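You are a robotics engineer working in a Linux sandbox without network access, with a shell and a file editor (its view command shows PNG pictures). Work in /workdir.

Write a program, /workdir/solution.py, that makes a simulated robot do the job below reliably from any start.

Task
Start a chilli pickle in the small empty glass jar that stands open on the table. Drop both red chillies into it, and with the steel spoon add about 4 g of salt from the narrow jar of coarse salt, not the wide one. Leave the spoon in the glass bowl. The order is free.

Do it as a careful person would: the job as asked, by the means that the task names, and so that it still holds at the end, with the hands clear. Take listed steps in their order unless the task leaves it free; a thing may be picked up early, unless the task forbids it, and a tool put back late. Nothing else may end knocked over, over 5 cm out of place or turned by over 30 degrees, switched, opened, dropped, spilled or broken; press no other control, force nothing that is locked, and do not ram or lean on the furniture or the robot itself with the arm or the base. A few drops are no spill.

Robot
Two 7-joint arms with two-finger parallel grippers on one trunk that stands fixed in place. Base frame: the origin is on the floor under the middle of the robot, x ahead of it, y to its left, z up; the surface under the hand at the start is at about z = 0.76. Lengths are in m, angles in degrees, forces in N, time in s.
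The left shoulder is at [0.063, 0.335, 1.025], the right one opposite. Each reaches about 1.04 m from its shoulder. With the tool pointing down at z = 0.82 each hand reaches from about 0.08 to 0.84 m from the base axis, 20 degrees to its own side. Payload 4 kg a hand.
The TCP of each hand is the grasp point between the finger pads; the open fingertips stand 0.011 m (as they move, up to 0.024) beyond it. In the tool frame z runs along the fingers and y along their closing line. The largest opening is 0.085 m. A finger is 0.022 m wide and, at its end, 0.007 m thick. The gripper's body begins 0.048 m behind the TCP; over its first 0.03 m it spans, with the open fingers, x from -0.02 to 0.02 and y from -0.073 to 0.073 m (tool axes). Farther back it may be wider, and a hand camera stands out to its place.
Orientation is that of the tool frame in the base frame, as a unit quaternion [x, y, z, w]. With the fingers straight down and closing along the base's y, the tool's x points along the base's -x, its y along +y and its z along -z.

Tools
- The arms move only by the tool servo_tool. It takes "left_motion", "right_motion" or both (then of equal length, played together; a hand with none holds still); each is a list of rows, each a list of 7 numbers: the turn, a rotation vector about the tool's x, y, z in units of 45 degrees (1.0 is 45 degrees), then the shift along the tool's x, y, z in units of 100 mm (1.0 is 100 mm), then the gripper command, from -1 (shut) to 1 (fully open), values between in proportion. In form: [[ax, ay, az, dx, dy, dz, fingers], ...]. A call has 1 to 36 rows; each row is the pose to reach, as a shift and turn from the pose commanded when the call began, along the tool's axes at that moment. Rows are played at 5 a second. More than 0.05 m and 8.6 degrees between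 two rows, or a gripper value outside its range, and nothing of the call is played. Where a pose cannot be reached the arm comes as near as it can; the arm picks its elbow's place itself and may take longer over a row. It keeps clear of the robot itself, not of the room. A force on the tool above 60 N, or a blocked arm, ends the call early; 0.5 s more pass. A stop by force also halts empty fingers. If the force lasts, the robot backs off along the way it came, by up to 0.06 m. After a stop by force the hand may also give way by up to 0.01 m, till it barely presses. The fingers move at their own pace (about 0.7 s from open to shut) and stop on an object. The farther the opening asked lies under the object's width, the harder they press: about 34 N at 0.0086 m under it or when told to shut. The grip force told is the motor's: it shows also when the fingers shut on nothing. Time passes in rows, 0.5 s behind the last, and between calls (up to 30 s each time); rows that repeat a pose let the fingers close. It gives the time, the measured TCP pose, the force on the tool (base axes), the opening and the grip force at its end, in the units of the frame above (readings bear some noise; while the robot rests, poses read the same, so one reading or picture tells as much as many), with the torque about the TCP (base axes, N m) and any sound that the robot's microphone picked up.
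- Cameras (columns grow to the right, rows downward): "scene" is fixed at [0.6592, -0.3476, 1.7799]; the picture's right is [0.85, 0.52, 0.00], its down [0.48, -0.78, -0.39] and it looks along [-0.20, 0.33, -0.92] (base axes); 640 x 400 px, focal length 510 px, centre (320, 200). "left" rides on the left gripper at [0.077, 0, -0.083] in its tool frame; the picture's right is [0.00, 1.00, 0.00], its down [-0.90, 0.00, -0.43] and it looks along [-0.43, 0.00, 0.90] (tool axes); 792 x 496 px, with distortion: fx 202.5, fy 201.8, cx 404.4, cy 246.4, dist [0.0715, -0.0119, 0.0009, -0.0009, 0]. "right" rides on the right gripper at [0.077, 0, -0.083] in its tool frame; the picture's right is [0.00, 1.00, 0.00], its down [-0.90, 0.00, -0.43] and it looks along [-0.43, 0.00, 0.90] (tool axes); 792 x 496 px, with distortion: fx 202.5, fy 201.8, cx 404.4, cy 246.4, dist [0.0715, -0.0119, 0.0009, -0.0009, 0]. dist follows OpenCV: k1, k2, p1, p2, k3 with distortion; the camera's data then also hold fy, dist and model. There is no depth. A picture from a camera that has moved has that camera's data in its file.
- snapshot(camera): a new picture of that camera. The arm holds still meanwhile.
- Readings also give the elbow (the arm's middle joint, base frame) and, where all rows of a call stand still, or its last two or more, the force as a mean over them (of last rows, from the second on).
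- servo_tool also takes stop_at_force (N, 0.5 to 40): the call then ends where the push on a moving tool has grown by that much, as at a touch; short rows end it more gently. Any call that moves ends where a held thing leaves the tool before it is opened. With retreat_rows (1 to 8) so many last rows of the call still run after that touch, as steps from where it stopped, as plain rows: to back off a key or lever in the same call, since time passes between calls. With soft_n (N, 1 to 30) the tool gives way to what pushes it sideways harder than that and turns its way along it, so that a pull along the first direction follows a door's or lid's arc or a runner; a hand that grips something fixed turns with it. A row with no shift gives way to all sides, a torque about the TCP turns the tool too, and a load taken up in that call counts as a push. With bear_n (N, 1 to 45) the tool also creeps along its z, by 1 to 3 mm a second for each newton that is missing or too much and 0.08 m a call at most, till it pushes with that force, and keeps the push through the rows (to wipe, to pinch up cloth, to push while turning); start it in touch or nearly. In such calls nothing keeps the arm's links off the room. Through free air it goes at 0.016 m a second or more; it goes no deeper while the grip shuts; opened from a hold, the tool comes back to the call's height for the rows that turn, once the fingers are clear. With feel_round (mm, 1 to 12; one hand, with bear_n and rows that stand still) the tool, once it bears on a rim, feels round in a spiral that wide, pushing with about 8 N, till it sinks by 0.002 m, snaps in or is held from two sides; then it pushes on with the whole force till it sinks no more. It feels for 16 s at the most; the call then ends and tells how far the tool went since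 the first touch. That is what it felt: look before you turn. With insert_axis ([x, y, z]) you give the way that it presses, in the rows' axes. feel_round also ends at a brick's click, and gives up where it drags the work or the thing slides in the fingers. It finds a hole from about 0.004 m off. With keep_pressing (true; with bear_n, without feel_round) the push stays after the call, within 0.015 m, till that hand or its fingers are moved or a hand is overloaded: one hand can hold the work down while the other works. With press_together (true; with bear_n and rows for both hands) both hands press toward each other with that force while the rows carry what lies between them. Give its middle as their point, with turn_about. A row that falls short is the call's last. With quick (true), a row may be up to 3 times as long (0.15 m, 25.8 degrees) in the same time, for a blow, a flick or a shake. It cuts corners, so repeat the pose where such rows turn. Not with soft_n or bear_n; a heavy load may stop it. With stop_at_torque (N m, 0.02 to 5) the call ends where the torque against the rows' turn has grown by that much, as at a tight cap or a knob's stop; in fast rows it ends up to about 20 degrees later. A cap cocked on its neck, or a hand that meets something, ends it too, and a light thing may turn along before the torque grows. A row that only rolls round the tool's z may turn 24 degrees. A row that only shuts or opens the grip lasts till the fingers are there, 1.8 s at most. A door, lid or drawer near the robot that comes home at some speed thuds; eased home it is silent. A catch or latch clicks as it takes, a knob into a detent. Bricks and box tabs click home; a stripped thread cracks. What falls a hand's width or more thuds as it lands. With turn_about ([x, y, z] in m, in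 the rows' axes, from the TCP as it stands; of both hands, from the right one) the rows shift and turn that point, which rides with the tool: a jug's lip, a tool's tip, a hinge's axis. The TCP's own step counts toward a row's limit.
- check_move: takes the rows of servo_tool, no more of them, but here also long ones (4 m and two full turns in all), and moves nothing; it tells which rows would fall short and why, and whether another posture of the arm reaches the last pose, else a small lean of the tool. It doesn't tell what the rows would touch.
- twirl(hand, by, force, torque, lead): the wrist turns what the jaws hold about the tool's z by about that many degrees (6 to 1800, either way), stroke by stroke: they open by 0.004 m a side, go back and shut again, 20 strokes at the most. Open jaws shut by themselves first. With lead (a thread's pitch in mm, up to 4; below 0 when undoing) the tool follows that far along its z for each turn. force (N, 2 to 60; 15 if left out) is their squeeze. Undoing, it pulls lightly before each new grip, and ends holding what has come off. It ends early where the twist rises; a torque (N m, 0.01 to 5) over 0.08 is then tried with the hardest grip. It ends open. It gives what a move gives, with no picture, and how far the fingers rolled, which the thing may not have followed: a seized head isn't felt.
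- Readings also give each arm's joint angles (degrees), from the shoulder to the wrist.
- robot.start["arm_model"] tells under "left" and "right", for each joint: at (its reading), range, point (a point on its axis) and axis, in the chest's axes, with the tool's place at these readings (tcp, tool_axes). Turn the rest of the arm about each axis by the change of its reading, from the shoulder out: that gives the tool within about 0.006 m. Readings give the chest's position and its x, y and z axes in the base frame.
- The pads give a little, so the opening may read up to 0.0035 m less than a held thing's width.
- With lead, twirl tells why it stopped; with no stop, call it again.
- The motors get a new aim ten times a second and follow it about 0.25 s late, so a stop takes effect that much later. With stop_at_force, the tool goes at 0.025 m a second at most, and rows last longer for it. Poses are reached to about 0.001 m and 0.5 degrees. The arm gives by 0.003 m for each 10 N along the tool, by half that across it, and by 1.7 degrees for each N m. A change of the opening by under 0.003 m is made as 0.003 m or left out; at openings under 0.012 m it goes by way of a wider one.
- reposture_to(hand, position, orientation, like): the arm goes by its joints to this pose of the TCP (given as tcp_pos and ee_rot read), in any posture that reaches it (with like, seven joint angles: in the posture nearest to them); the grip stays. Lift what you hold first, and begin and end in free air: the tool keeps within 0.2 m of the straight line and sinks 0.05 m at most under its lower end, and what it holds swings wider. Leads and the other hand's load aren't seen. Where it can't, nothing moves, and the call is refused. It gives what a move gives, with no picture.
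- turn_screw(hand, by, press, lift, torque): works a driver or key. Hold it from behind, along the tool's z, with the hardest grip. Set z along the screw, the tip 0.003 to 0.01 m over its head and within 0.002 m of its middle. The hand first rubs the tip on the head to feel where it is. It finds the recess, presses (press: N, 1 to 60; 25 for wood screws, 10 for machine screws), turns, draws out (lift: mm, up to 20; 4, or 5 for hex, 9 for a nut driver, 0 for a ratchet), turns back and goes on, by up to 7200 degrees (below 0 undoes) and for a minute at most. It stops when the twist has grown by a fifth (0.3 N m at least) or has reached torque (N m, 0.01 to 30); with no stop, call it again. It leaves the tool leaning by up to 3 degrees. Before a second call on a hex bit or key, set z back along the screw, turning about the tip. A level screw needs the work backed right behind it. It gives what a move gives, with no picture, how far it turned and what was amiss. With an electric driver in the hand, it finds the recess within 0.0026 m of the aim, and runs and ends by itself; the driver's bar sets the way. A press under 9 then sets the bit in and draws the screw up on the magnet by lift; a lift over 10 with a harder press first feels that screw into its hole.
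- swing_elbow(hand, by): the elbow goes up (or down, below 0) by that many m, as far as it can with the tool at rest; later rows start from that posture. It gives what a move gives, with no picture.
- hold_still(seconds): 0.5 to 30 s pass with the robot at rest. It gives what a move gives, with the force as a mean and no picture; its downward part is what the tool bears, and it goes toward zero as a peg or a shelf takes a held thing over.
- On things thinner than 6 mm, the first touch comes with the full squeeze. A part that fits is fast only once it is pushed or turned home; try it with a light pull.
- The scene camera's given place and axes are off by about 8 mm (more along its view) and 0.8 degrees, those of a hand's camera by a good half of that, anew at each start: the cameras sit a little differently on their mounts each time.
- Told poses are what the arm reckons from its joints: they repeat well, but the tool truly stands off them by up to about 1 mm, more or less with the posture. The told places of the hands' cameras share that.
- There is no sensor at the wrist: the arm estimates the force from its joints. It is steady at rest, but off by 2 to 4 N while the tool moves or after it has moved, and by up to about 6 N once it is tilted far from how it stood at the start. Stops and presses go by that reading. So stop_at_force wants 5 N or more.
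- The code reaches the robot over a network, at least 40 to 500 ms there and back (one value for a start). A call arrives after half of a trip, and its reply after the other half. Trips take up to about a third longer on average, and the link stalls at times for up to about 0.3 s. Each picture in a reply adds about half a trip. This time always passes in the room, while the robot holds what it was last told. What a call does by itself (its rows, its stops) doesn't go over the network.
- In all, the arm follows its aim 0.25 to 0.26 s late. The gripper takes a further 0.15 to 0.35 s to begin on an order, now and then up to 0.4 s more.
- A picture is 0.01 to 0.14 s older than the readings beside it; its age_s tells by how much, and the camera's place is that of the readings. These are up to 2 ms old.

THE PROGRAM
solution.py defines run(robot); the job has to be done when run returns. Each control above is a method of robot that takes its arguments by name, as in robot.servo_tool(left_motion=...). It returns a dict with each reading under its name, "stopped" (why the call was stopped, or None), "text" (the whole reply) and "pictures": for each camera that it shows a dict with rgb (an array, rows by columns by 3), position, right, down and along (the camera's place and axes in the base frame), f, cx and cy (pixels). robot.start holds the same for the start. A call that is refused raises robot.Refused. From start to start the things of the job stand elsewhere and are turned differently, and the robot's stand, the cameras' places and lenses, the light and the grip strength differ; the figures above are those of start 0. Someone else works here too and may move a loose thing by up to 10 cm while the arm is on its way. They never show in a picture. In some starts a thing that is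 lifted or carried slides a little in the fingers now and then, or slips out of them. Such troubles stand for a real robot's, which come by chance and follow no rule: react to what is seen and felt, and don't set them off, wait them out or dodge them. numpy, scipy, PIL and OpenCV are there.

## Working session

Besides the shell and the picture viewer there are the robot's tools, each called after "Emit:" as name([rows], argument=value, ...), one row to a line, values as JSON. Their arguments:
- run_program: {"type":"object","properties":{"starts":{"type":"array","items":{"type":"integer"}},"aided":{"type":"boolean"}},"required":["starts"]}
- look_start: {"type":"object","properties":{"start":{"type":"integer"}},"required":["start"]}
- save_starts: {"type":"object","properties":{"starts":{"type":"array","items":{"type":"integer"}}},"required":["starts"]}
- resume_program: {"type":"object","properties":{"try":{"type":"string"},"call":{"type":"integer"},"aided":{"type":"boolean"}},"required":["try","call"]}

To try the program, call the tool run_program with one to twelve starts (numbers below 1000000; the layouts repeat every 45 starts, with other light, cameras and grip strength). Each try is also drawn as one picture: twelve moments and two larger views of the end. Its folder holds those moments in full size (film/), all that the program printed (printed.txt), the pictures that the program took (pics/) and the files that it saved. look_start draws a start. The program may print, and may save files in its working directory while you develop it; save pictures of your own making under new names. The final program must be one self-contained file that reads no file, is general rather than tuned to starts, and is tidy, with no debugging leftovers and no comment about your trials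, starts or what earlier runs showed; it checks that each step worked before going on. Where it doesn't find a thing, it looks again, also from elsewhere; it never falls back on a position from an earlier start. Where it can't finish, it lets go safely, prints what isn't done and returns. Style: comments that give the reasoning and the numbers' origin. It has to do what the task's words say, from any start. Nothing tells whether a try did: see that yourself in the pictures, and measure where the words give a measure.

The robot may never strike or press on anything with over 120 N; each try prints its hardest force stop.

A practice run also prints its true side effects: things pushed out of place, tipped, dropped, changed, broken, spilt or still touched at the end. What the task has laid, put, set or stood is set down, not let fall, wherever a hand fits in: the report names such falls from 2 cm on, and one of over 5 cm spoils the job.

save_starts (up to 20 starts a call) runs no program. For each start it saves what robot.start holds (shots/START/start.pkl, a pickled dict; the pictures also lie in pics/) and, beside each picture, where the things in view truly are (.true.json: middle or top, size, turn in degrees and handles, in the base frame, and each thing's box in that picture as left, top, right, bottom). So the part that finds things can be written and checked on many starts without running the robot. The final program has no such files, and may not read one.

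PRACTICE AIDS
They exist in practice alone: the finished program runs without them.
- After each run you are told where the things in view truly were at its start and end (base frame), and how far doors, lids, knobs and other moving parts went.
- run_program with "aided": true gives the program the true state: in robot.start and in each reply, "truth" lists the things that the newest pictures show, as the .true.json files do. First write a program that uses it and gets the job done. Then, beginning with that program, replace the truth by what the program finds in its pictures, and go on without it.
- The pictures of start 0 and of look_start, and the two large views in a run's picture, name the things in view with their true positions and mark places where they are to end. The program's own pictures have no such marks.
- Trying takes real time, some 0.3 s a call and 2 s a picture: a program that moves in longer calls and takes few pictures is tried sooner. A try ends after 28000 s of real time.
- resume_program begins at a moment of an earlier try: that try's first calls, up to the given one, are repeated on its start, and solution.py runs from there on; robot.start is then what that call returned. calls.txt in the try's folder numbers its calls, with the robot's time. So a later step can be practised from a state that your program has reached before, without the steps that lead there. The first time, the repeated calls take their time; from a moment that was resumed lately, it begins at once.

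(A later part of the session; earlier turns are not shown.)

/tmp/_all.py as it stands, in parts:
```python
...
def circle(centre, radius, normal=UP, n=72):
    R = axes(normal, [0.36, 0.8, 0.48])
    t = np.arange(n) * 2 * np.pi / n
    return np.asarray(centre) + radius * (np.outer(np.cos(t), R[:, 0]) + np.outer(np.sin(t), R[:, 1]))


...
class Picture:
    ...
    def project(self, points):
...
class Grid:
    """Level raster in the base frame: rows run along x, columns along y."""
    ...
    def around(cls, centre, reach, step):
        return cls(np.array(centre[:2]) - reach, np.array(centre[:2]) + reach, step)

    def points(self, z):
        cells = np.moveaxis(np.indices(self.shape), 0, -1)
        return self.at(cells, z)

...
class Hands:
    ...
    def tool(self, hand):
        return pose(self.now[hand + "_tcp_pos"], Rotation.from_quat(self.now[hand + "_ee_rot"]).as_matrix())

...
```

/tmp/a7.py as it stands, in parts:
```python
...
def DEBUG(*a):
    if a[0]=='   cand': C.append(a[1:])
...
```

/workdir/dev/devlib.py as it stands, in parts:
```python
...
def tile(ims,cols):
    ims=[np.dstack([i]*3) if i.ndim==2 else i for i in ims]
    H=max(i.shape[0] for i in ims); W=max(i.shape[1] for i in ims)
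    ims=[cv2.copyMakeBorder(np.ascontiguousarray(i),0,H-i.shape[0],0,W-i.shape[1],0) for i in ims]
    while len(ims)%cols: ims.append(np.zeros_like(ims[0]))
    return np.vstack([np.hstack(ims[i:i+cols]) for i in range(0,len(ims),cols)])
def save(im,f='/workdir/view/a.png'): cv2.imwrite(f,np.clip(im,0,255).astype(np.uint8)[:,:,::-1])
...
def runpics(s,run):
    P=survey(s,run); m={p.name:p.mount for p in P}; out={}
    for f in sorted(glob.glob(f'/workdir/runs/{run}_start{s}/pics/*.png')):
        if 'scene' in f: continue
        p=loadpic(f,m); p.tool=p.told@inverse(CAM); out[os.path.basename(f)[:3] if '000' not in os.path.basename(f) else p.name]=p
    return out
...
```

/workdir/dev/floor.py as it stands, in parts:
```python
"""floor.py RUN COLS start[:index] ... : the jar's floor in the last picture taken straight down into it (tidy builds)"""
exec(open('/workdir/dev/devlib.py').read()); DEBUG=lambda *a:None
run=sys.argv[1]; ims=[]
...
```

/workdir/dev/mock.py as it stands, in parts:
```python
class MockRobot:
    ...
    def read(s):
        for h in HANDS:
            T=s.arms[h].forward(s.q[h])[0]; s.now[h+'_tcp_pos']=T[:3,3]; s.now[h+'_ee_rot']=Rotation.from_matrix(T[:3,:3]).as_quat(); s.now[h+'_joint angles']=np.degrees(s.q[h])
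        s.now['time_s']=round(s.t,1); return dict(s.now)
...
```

View /workdir/runs/035_start92/film.png

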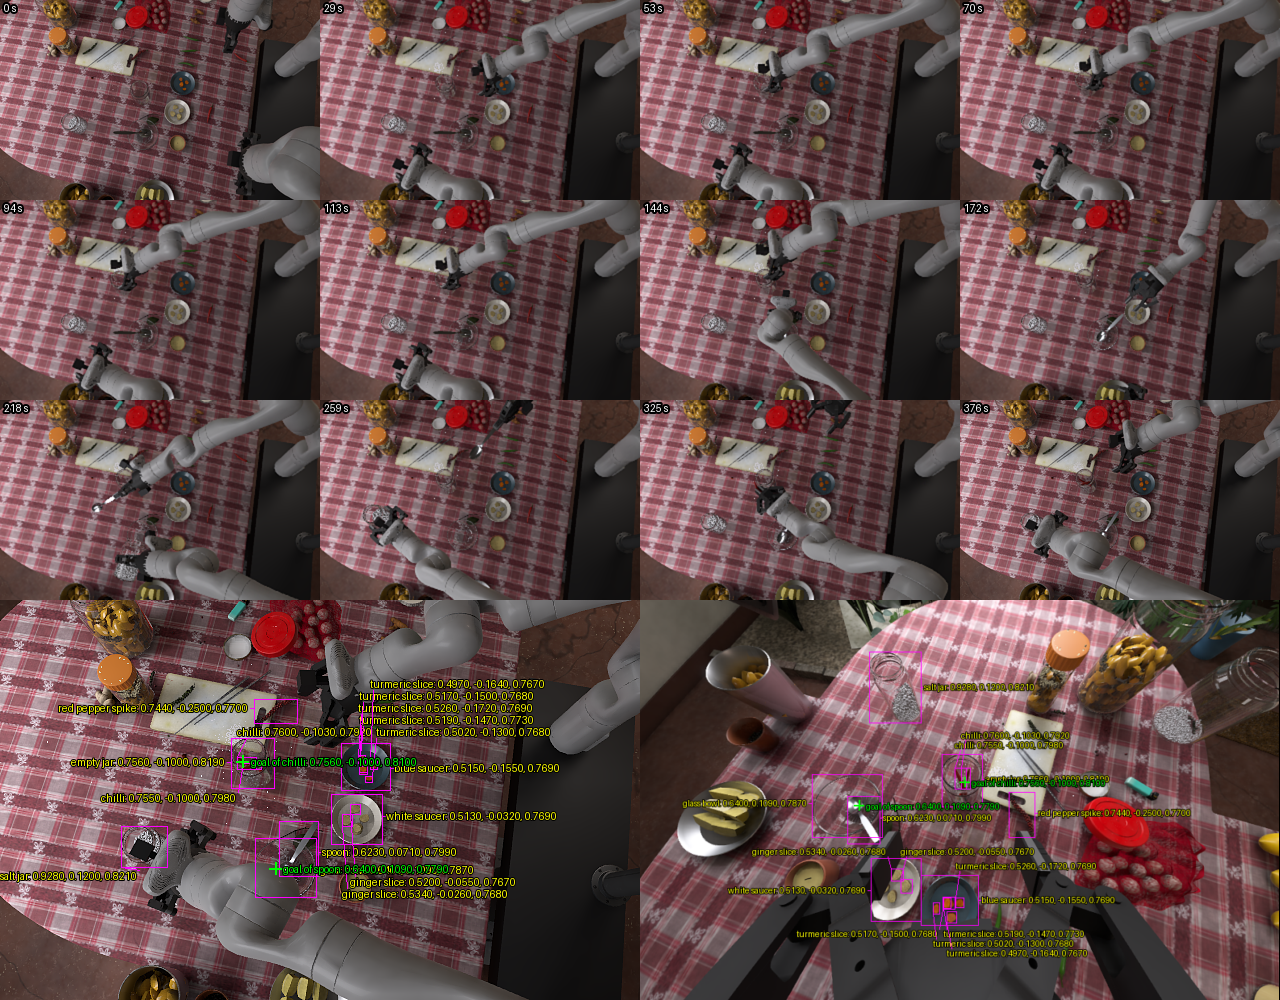

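View /workdir/view/a.png

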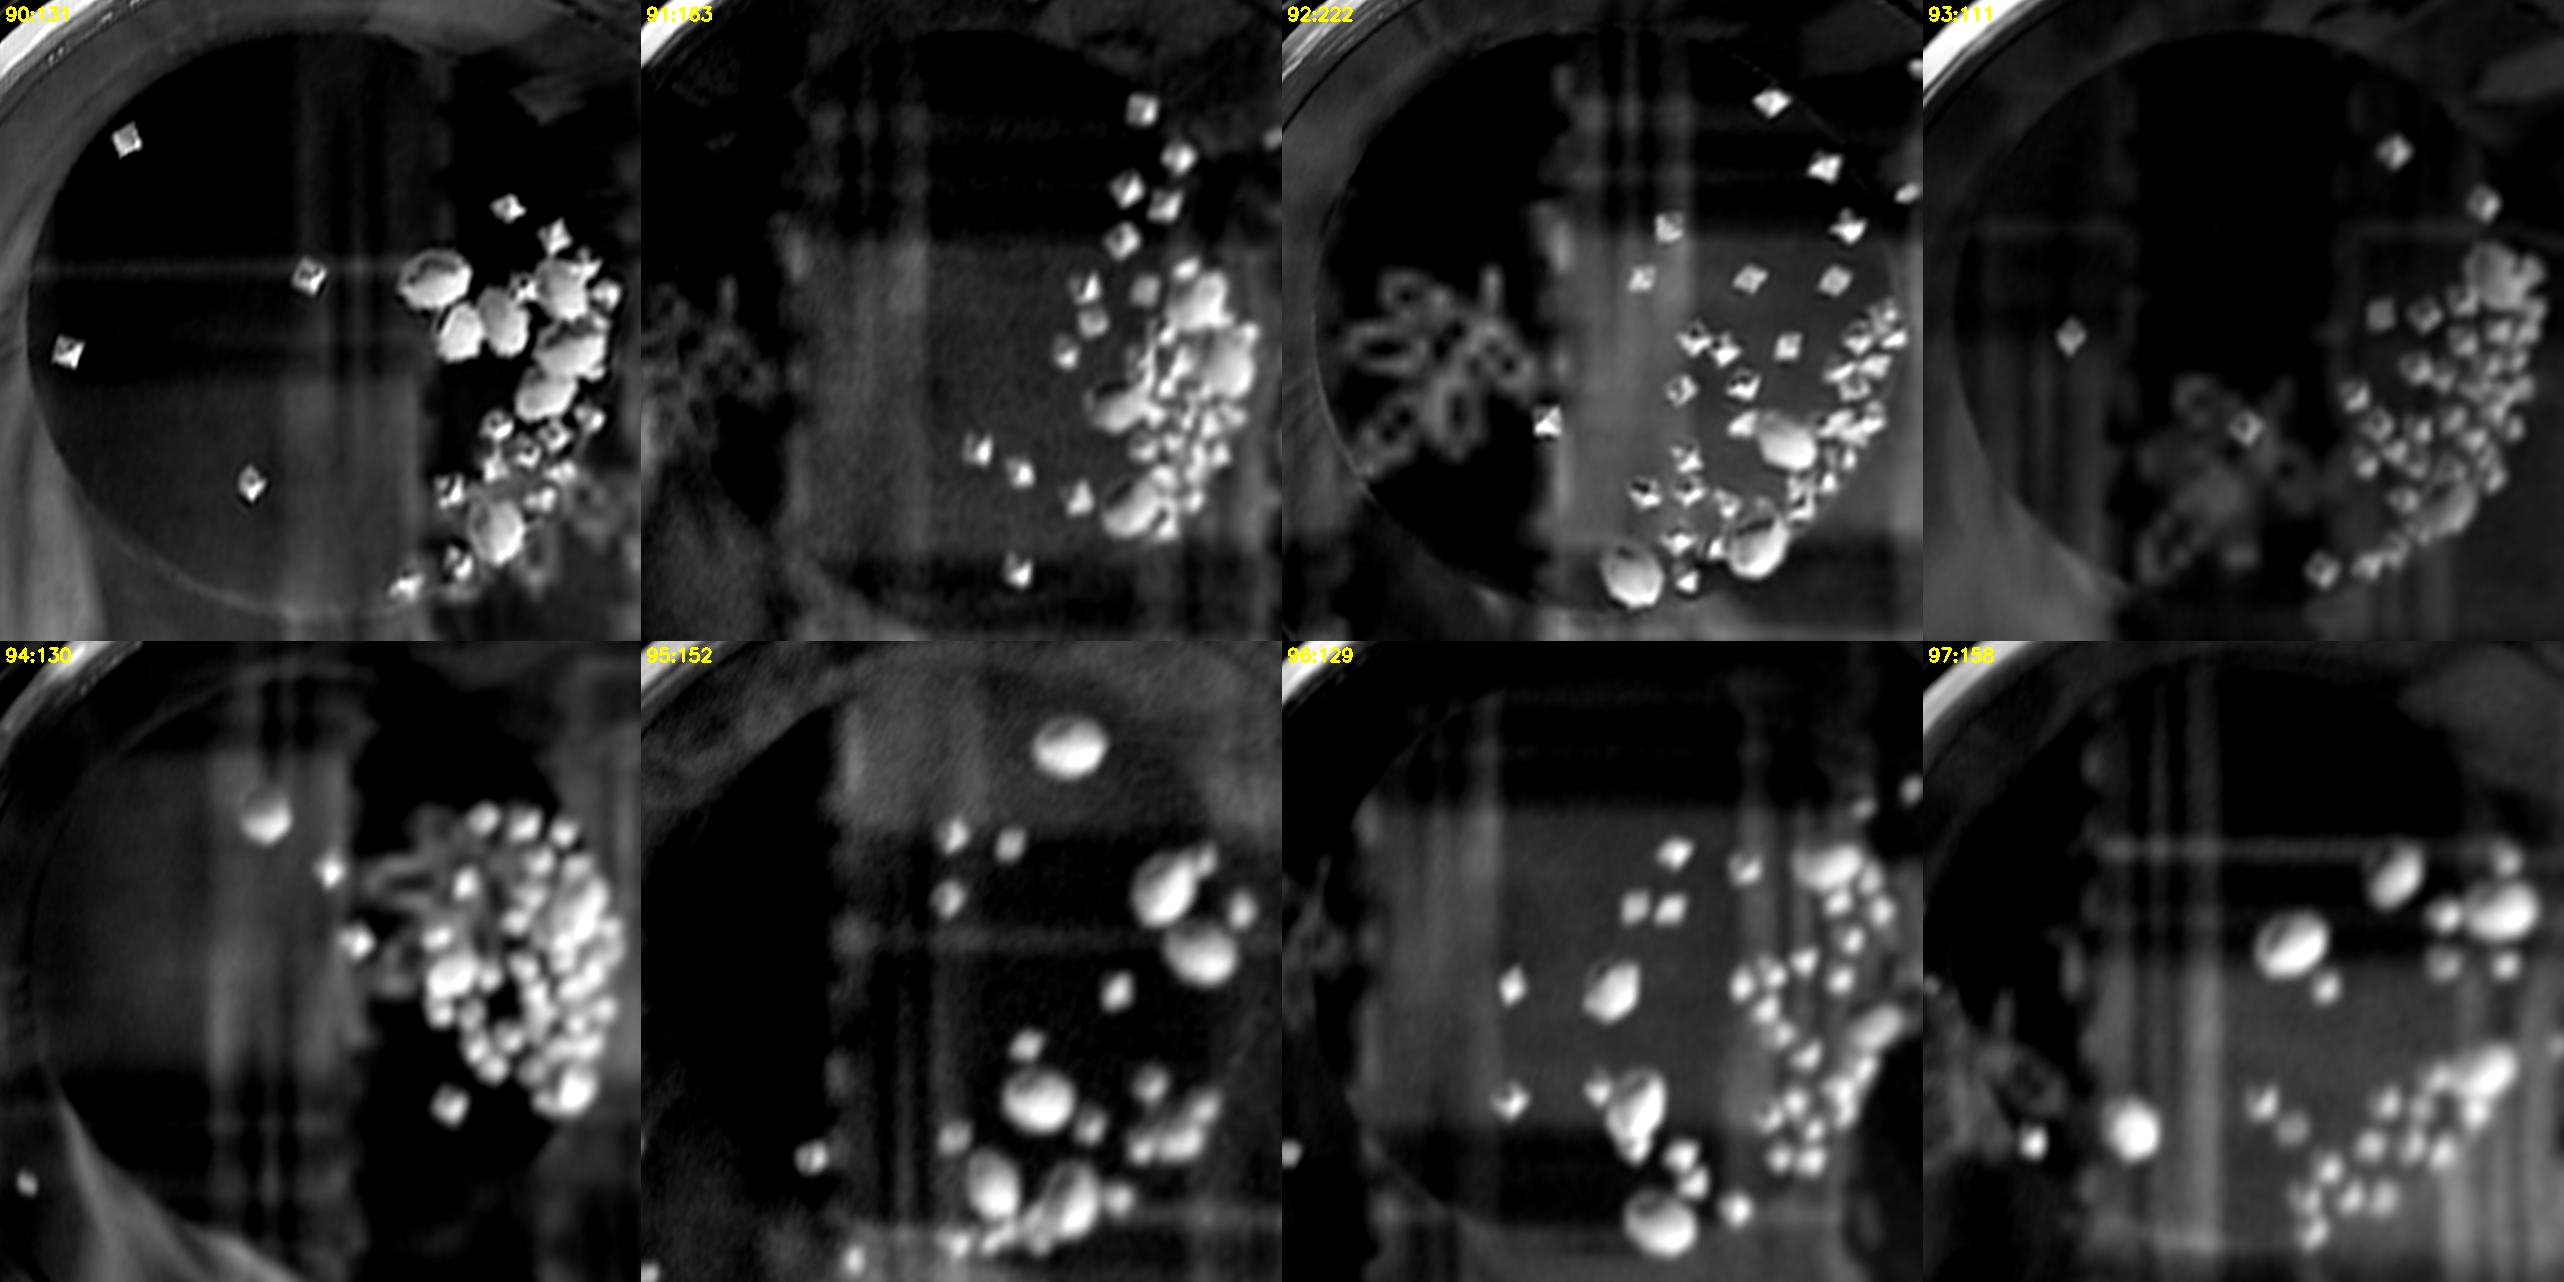

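```bash
cd /workdir && ls runs/035_start92 runs/035_start92/film && cat runs/035_start92/calls.txt | cut -c1-150 | sed -n 1,290p
```

```text
runs/035_start92:
calls.txt
film
film.png
pics
printed.txt
solution.py

runs/035_start92/film:
00_0s.png
01_29s.png
02_53s.png
03_70s.png
04_94s.png
05_113s.png
06_144s.png
07_172s.png
08_218s.png
09_259s.png
10_325s.png
11_376s.png
1 5.1 s servo_tool
2 5.2 s snapshot
3 10.8 s servo_tool
4 10.8 s snapshot
5 12.7 s servo_tool
6 12.7 s snapshot
7 15.0 s servo_tool
8 15.1 s snapshot
9 28.8 s servo_tool
10 28.8 s snapshot
11 29.9 s servo_tool
12 29.9 s snapshot
13 31.0 s servo_tool
14 31.0 s snapshot
15 32.7 s servo_tool
16 32.8 s snapshot
17 34.2 s servo_tool
18 34.3 s snapshot
19 34.4 s snapshot
20 35.4 s servo_tool
21 35.4 s snapshot
22 37.4 s servo_tool
23 37.4 s snapshot
24 38.4 s servo_tool
25 38.5 s snapshot
26 41.8 s servo_tool
27 41.8 s snapshot
28 41.9 s snapshot
29 43.7 s servo_tool
30 43.7 s snapshot
31 43.9 s snapshot
32 46.3 s servo_tool
33 46.3 s snapshot
34 47.3 s servo_tool
35 48.9 s servo_tool
36 49.2 s snapshot
37 50.2 s servo_tool
38 51.0 s servo_tool
39 51.0 s snapshot
40 52.6 s servo_tool
41 53.7 s hold_still
42 54.4 s servo_tool
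43 55.5 s hold_still
44 56.5 s hold_still
45 56.6 s snapshot
46 57.4 s servo_tool
47 57.5 s snapshot
48 59.0 s servo_tool
49 60.1 s hold_still
50 61.6 s servo_tool
51 61.7 s snapshot
52 62.6 s servo_tool
53 62.7 s snapshot
54 64.6 s servo_tool
55 66.2 s hold_still
56 66.9 s servo_tool
57 67.0 s snapshot
58 68.5 s servo_tool
59 68.6 s snapshot
60 70.2 s servo_tool
61 71.2 s hold_still
62 72.0 s servo_tool
63 73.0 s hold_still
64 73.1 s snapshot
65 74.5 s servo_tool
66 75.5 s hold_still
67 77.5 s servo_tool
68 79.3 s servo_tool
69 79.3 s snapshot
70 79.4 s snapshot
71 84.0 s hold_still
72 84.1 s snapshot
73 84.2 s snapshot
74 85.6 s servo_tool
75 85.7 s snapshot
76 86.7 s servo_tool
77 86.7 s snapshot
78 88.1 s servo_tool
79 88.1 s snapshot
80 89.1 s servo_tool
81 90.2 s hold_still
82 90.2 s snapshot
83 92.8 s servo_tool
84 92.8 s snapshot
85 93.0 s snapshot
86 94.4 s servo_tool
87 94.5 s snapshot
88 96.3 s servo_tool
89 97.3 s hold_still
90 98.4 s hold_still
91 98.4 s snapshot
92 99.2 s servo_tool
93 100.9 s servo_tool
94 100.9 s snapshot
95 102.0 s servo_tool
96 102.9 s servo_tool
97 103.0 s snapshot
98 104.5 s servo_tool
99 105.5 s servo_tool
100 105.5 s snapshot
101 106.4 s servo_tool
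102 106.4 s snapshot
103 108.2 s servo_tool
104 109.1 s servo_tool
105 109.2 s snapshot
106 110.0 s servo_tool
107 110.1 s snapshot
108 111.7 s servo_tool
109 112.6 s servo_tool
110 112.7 s snapshot
111 113.5 s servo_tool
112 113.5 s snapshot
113 115.1 s servo_tool
114 116.1 s servo_tool
115 116.1 s snapshot
116 117.1 s servo_tool
117 117.2 s snapshot
118 118.8 s servo_tool
119 119.7 s servo_tool
120 119.8 s snapshot
121 121.4 s servo_tool
122 122.5 s servo_tool
123 124.3 s servo_tool
124 124.3 s snapshot
125 128.9 s hold_still
126 129.0 s snapshot
127 132.5 s servo_tool
128 132.6 s snapshot
129 134.4 s servo_tool
130 136.0 s servo_tool
131 137.2 s servo_tool
132 138.3 s servo_tool
133 141.6 s servo_tool
134 143.1 s hold_still
135 144.5 s servo_tool
136 146.0 s servo_tool
137 148.6 s servo_tool
138 148.7 s snapshot
139 153.1 s servo_tool
140 153.1 s snapshot
141 155.0 s servo_tool
142 156.7 s servo_tool
143 158.0 s servo_tool
144 159.2 s servo_tool
145 161.2 s servo_tool
146 162.3 s servo_tool
147 163.5 s servo_tool
148 164.6 s servo_tool
149 165.4 s servo_tool
150 169.4 s servo_tool
151 172.5 s servo_tool
152 173.9 s swing_elbow
153 174.0 s snapshot
154 178.4 s servo_tool
155 179.8 s servo_tool
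156 181.3 s servo_tool
157 182.4 s servo_tool
158 187.2 s servo_tool
159 191.8 s swing_elbow
160 194.1 s servo_tool
161 194.1 s snapshot
162 195.8 s servo_tool
163 199.3 s servo_tool
164 199.4 s snapshot
165 201.6 s servo_tool
166 201.6 s snapshot
167 203.4 s servo_tool
168 205.9 s servo_tool
169 208.3 s servo_tool
170 208.4 s snapshot
171 214.4 s servo_tool
172 214.5 s snapshot
173 218.4 s servo_tool
174 218.5 s snapshot
175 218.6 s snapshot
176 222.4 s servo_tool
177 223.7 s swing_elbow
178 225.4 s servo_tool
179 225.5 s snapshot
180 226.3 s servo_tool
181 227.3 s servo_tool
182 227.3 s snapshot
183 232.6 s servo_tool
184 232.6 s snapshot
185 234.9 s servo_tool
186 236.9 s servo_tool
187 237.0 s snapshot
188 238.6 s servo_tool
189 238.7 s snapshot
190 245.7 s servo_tool
191 248.9 s servo_tool
192 249.0 s snapshot
193 250.2 s servo_tool
194 252.6 s servo_tool
195 256.2 s servo_tool
196 259.3 s servo_tool
197 259.3 s snapshot
198 261.8 s servo_tool
199 263.0 s servo_tool
200 263.0 s snapshot
201 264.8 s servo_tool
202 266.5 s servo_tool
203 267.7 s servo_tool
204 269.8 s servo_tool
205 269.9 s snapshot
206 271.0 s servo_tool
207 272.5 s servo_tool
208 274.9 s servo_tool
209 275.0 s snapshot
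210 277.3 s servo_tool
211 278.3 s hold_still
212 280.2 s servo_tool
213 280.3 s snapshot
214 282.5 s servo_tool
215 283.8 s servo_tool
216 285.0 s servo_tool
217 288.3 s servo_tool
218 288.4 s snapshot
219 289.8 s servo_tool
220 292.4 s servo_tool
221 297.9 s servo_tool
222 297.9 s snapshot
223 299.5 s servo_tool
224 301.0 s servo_tool
225 302.8 s servo_tool
226 303.9 s hold_still
227 305.0 s servo_tool
228 306.1 s hold_still
229 307.1 s hold_still
230 309.0 s servo_tool
231 310.7 s servo_tool
232 312.3 s servo_tool
233 313.5 s servo_tool
234 313.6 s snapshot
235 315.0 s servo_tool
236 316.6 s servo_tool
237 317.9 s servo_tool
238 319.9 s servo_tool
239 320.9 s servo_tool
240 324.6 s servo_tool
241 325.6 s hold_still
242 326.6 s hold_still
243 326.7 s snapshot
244 328.9 s servo_tool
245 329.0 s snapshot
246 329.8 s servo_tool
247 330.9 s servo_tool
248 332.9 s servo_tool
249 334.4 s servo_tool
250 334.4 s snapshot
251 337.8 s servo_tool
252 340.8 s servo_tool
253 340.8 s snapshot
254 342.4 s servo_tool
255 344.0 s servo_tool
256 345.3 s servo_tool
257 347.3 s servo_tool
258 348.3 s servo_tool
259 351.9 s servo_tool
260 353.5 s swing_elbow
261 353.5 s snapshot
262 355.9 s servo_tool
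263 356.0 s snapshot
264 356.8 s servo_tool
265 358.0 s servo_tool
266 359.7 s servo_tool
267 361.3 s servo_tool
268 361.3 s snapshot
269 364.7 s servo_tool
270 364.8 s snapshot
271 364.9 s snapshot
272 369.5 s hold_still
273 369.6 s snapshot
274 371.5 s servo_tool
275 371.6 s snapshot
276 371.6 s snapshot
277 376.3 s hold_still
278 376.3 s snapshot
```

```bash
cd /workdir && cat > /tmp/sau.py <<'EOF'
exec(open('/workdir/dev/devlib.py').read()); DEBUG=lambda *a:None
P=runpics(92,'035'); ims=[]
c=np.array([0.515,-0.02,0.77])
for n,p in P.items():
    uv=p.project(c[None])[0]
    h,w=p.rgb.shape[:2]
    d=np.linalg.norm(p.eye-c)
    if not(10<uv[0]<w-10 and 10<uv[1]<h-10): continue
    if p.name!='scene' and d>0.42: continue
    pts=Grid.around(c,0.09,0.001).points(0.77)
    im=cv2.remap(p.rgb,p.project(pts).astype(np.float32),None,cv2.INTER_LINEAR).copy()
    cv2.circle(im,(90,90),3,(0,255,0),-1)
    cv2.putText(im,'%s%s'%(n,p.name[0]),(3,14),0,0.5,(255,255,0),1); ims.append(im)
print(len(ims))
ims=ims[::max(1,len(ims)//70+1)]
save(tile(ims,10))
EOF
python3 /tmp/sau.py
```

```text
27
```

View /workdir/view/a.png

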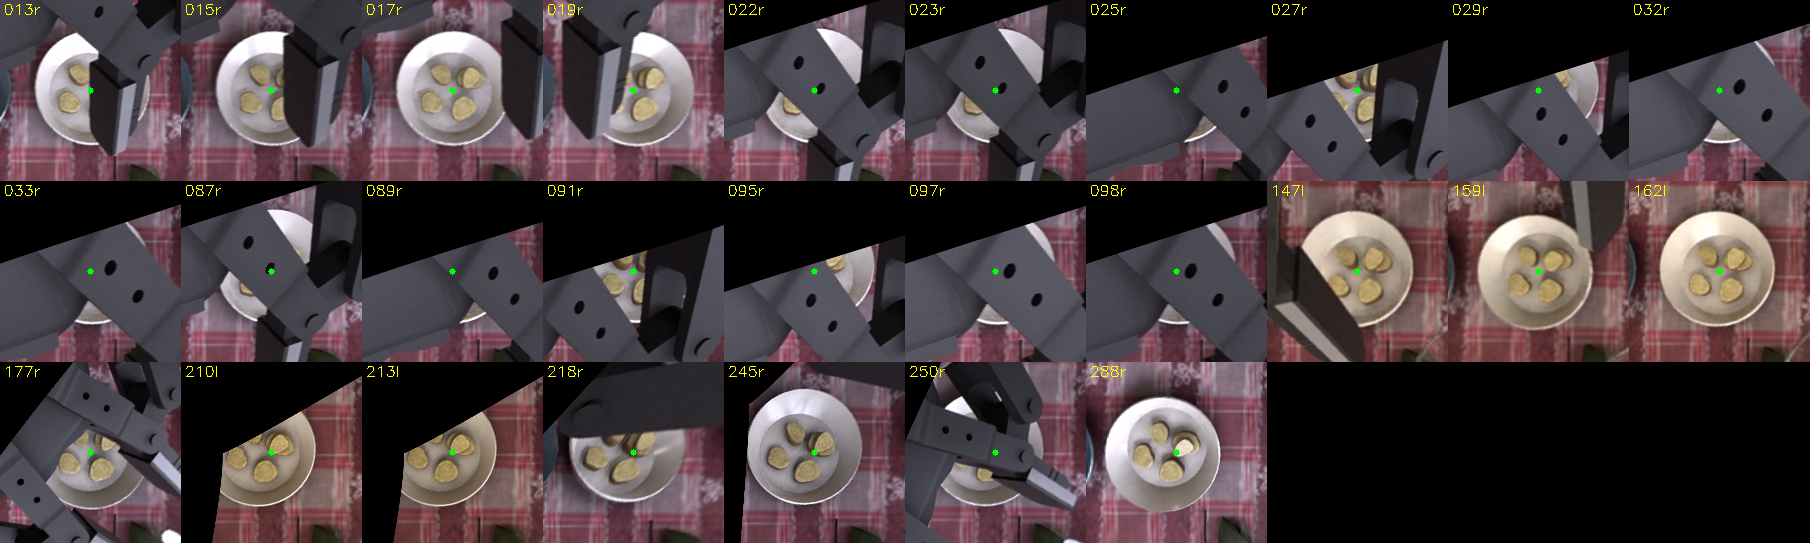

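```bash
cd /workdir && cat > /tmp/sau2.py <<'EOF'
exec(open('/workdir/dev/devlib.py').read()); DEBUG=lambda *a:None
P=runpics(92,'035'); ims=[]
for n,p in P.items():
    if 172<=int(n)<=211:
        im=cv2.resize(p.rgb,(495,310),interpolation=cv2.INTER_AREA).copy()
        print(n,p.name,np.round(p.eye,3), np.round(p.tool[:3,3],3) if p.name!='scene' else '', np.round(p.tool[:3,2],2) if p.name!='scene' else '')
        cv2.putText(im,'%s%s'%(n,p.name[0]),(3,18),0,0.7,(255,255,0),2); ims.append(im)
save(tile(ims,4))
EOF
python3 /tmp/sau2.py; ls runs/035_start92/pics | sed -n 1,400p | grep png | tr '\n' ' ' | cut -c1-3000
```

```text
000_left.png 000_right.png 000_scene.png 003_left.png 006_right.png 008_right.png 010_left.png 013_right.png 015_right.png 017_right.png 019_right.png 022_right.png 023_right.png 025_right.png 027_right.png 029_right.png 032_right.png 033_right.png 035_right.png 036_right.png 038_right.png 042_right.png 045_right.png 052_right.png 054_right.png 059_right.png 061_right.png 066_right.png 068_right.png 074_right.png 080_right.png 081_right.png 084_right.png 085_right.png 087_right.png 089_right.png 091_right.png 095_right.png 097_right.png 098_right.png 101_right.png 105_right.png 109_right.png 112_right.png 115_right.png 118_right.png 121_right.png 123_right.png 127_right.png 129_right.png 132_right.png 134_right.png 138_right.png 142_right.png 145_right.png 147_left.png 159_left.png 162_left.png 177_right.png 187_left.png 190_left.png 192_left.png 197_left.png 199_left.png 202_right.png 203_left.png 207_left.png 210_left.png 213_left.png 216_right.png 218_right.png 222_right.png 228_left.png 231_left.png 236_left.png 241_left.png 245_right.png 250_right.png 255_left.png 268_left.png 278_left.png 280_left.png 285_left.png 288_right.png 297_right.png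 299_right.png 305_right.png 307_left.png 308_left.png 310_left.png 312_right.png 313_right.png 315_right.png Traceback (most recent call last):
  File "/tmp/sau2.py", line 4, in <module>
    if 172<=int(n)<=211:
            ~~~^^^
ValueError: invalid literal for int() with base 10: 'left'
```

View /workdir/view/a.png

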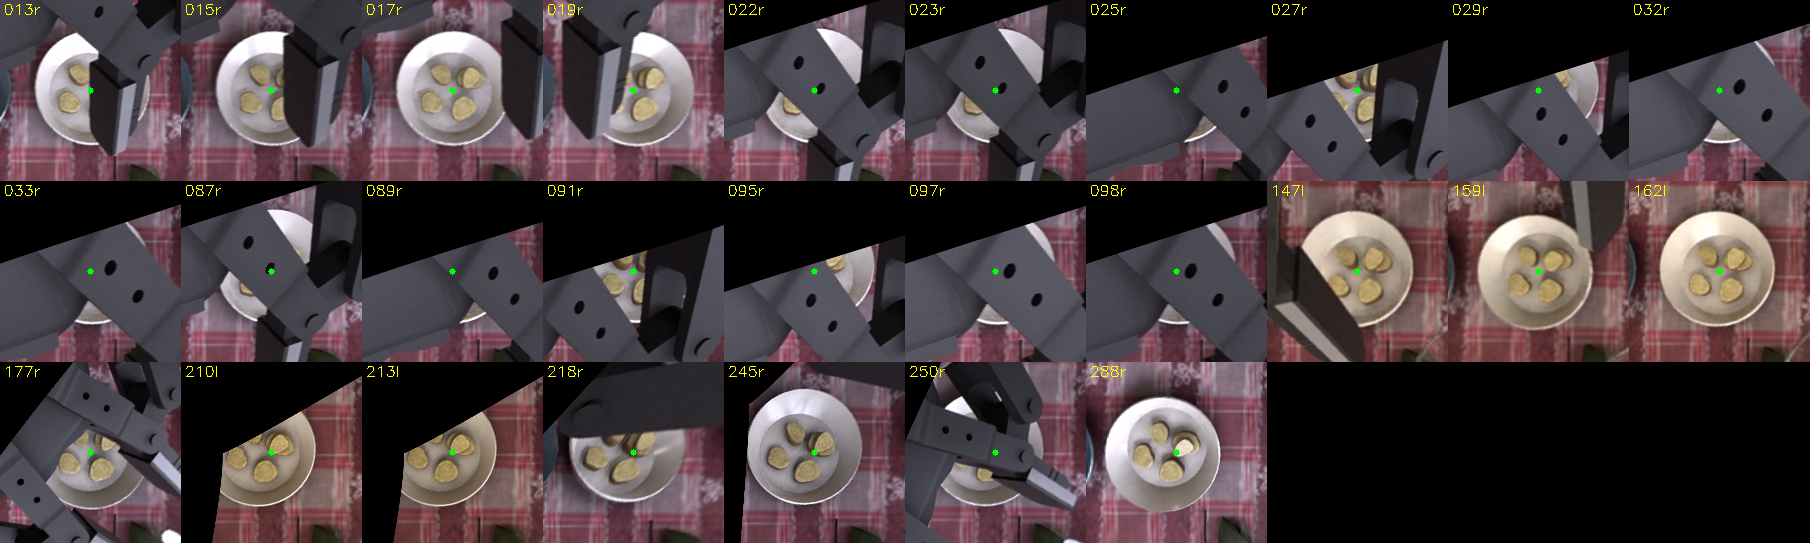

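```bash
cd /workdir && sed -i 's/if 172<=int(n)<=211:/if n.isdigit() and 145<=int(n)<=213:/' /tmp/sau2.py && python3 /tmp/sau2.py; grep -n "def \|^class " src/*spoon*.py src/*salt*.py | head -80; ls src
```

```text
145 right [ 0.743 -0.111  1.12 ] [ 0.735 -0.108  0.998] [ 0.61  0.21 -0.77]
147 left [0.676 0.108 1.039] [0.628 0.098 0.936] [ 0.34  0.08 -0.94]
159 left [0.53  0.15  1.079] [0.52  0.155 0.965] [ 0.6  -0.23 -0.77]
162 left [0.649 0.072 1.038] [0.639 0.121 0.935] [ 0.08 -0.33 -0.94]
177 right [ 0.513 -0.072  0.993] [ 0.539 -0.029  0.882] [ 0.56  0.74 -0.39]
187 left [0.601 0.037 1.184] [0.6   0.039 1.07 ] [ 0.7  -0.12 -0.71]
190 left [0.802 0.18  1.013] [0.844 0.161 0.909] [ 0.85 -0.41 -0.34]
192 left [0.837 0.165 0.961] [0.88  0.146 0.857] [ 0.85 -0.41 -0.34]
197 left [0.884 0.142 1.057] [0.927 0.123 0.953] [ 0.85 -0.41 -0.34]
199 left [0.599 0.134 1.065] [0.643 0.221 1.006] [ 0.62  0.06 -0.79]
202 right [ 0.745 -0.109  1.   ] [ 0.75  -0.016  0.922] [ 0.7   0.46 -0.55]
203 left [0.598 0.134 1.064] [0.643 0.221 1.006] [ 0.62  0.07 -0.78]
207 left [0.584 0.024 1.056] [0.626 0.114 1.   ] [ 0.61  0.11 -0.78]
210 left [ 0.579 -0.001  1.064] [0.621 0.089 1.007] [ 0.61  0.11 -0.78]
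213 left [ 0.579 -0.001  1.064] [0.621 0.089 1.008] [ 0.61  0.11 -0.78]
src/45_spoon.py:15:def spoon_outline(first, last, step=0.0035):
src/45_spoon.py:26:def steel_features(picture):
src/45_spoon.py:32:def outline_score(pictures, features, poses, outline, spread=0.0):
src/45_spoon.py:49:def climb(score, start, spread, rounds=6, tries=160):
src/45_spoon.py:60:def leaning(bowl, x):
src/45_spoon.py:72:def find_leaning_spoon(pictures, bowl):
src/45_spoon.py:78:    def score(x):
src/45_spoon.py:87:def held_spoon_poses(x):
src/45_spoon.py:94:def fit_held_spoon(picture, tool, guess):
src/45_spoon.py:103:    def score(x, spread=0.0):
src/48_salt.py:6:def floor_of_jar(picture, rim):
src/48_salt.py:13:def count_spots(strength, salt):
src/48_salt.py:23:def salt_by_colour(picture, rim):
src/48_salt.py:35:def salt_by_change(picture, bare, rim):
src/48_salt.py:41:    def misfit(shift):
src/48_salt.py:66:def pallor(picture, points, rim):
src/48_salt.py:76:def middles(grid, mask):
src/48_salt.py:81:def litter_round_jar(pictures, rim):
src/48_salt.py:101:def skipped_grains(before, after, rim):
src/48_salt.py:113:def salt_on_spoon(picture, spoon, heaped):
src/70_salt.py:14:def spoon_at(place, azimuth, dip, roll=0.0):
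src/70_salt.py:20:def spoon_in_jar(jar, depth, low, slant, roll=0.0):
src/70_salt.py:28:def from_behind(spoon):
src/70_salt.py:36:class Salter(Keeper):
src/70_salt.py:40:    def __init__(self, robot):
src/70_salt.py:54:    def see_spoon(self, pictures):
src/70_salt.py:61:    def look_for_spoon(self):
src/70_salt.py:74:    def spoon_still_there(self, hand):
src/70_salt.py:82:    def turn_spoon(self, turns):
src/70_salt.py:85:        def keys(by, dip, side, swing):
src/70_salt.py:117:    def take_spoon(self):
src/70_salt.py:149:    def see_held_spoon(self, picture):
src/70_salt.py:161:    def show_spoon(self):
src/70_salt.py:168:    def lay_spoon_down(self):
src/70_salt.py:171:        def options(bowl):
src/70_salt.py:193:    def slide_for(self, rim, azimuth):
src/70_salt.py:201:    def take_salt_jar(self):
src/70_salt.py:205:        def standing(rim, grip):
src/70_salt.py:208:        def options(rim):
src/70_salt.py:233:    def see_held_jar(self):
src/70_salt.py:243:    def jar_sits_well(self):
src/70_salt.py:251:    def jar_stage(self):
src/70_salt.py:255:    def move_jar(self, stage):
src/70_salt.py:261:    def part_hands(self):
src/70_salt.py:268:    def put_salt_jar_back(self):
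src/70_salt.py:271:        def over(height):
src/70_salt.py:298:    def station_at(self, x, y, more):
src/70_salt.py:309:    def in_jar(self, jar, *keys):
src/70_salt.py:312:    def scoop_keys(self, jar, depth):
src/70_salt.py:317:    def shed_keys(self, jar, roll):
src/70_salt.py:320:    def work_keys(self, jar):
src/70_salt.py:323:    def go_to_station(self):
src/70_salt.py:338:    def spoon_to_station(self):
src/70_salt.py:353:    def bring_spoon(self):
src/70_salt.py:364:    def weigh_by_eye(self, heaped):
src/70_salt.py:371:    def fill_spoon(self, least, most):
src/70_salt.py:399:    def dump_options(self, rim):
src/70_salt.py:419:    def empty_spoon(self):
src/70_salt.py:430:    def bring_salt(self):
src/70_salt.py:438:    def top_views(self, rim):
src/70_salt.py:450:    def look_into_jar(self, views):
src/70_salt.py:470:    def count_salt(self):
src/70_salt.py:487:    def add_salt(self):
src/70_salt.py:519:    def return_salt_jar(self):
src/70_salt.py:526:    def return_spoon(self):
10_geometry.py
20_camera.py
30_arms.py
40_seeing.py
45_spoon.py
47_jar.py
48_salt.py
60_job.py
65_keeping.py
70_salt.py
80_chillies.py
90_run.py
```

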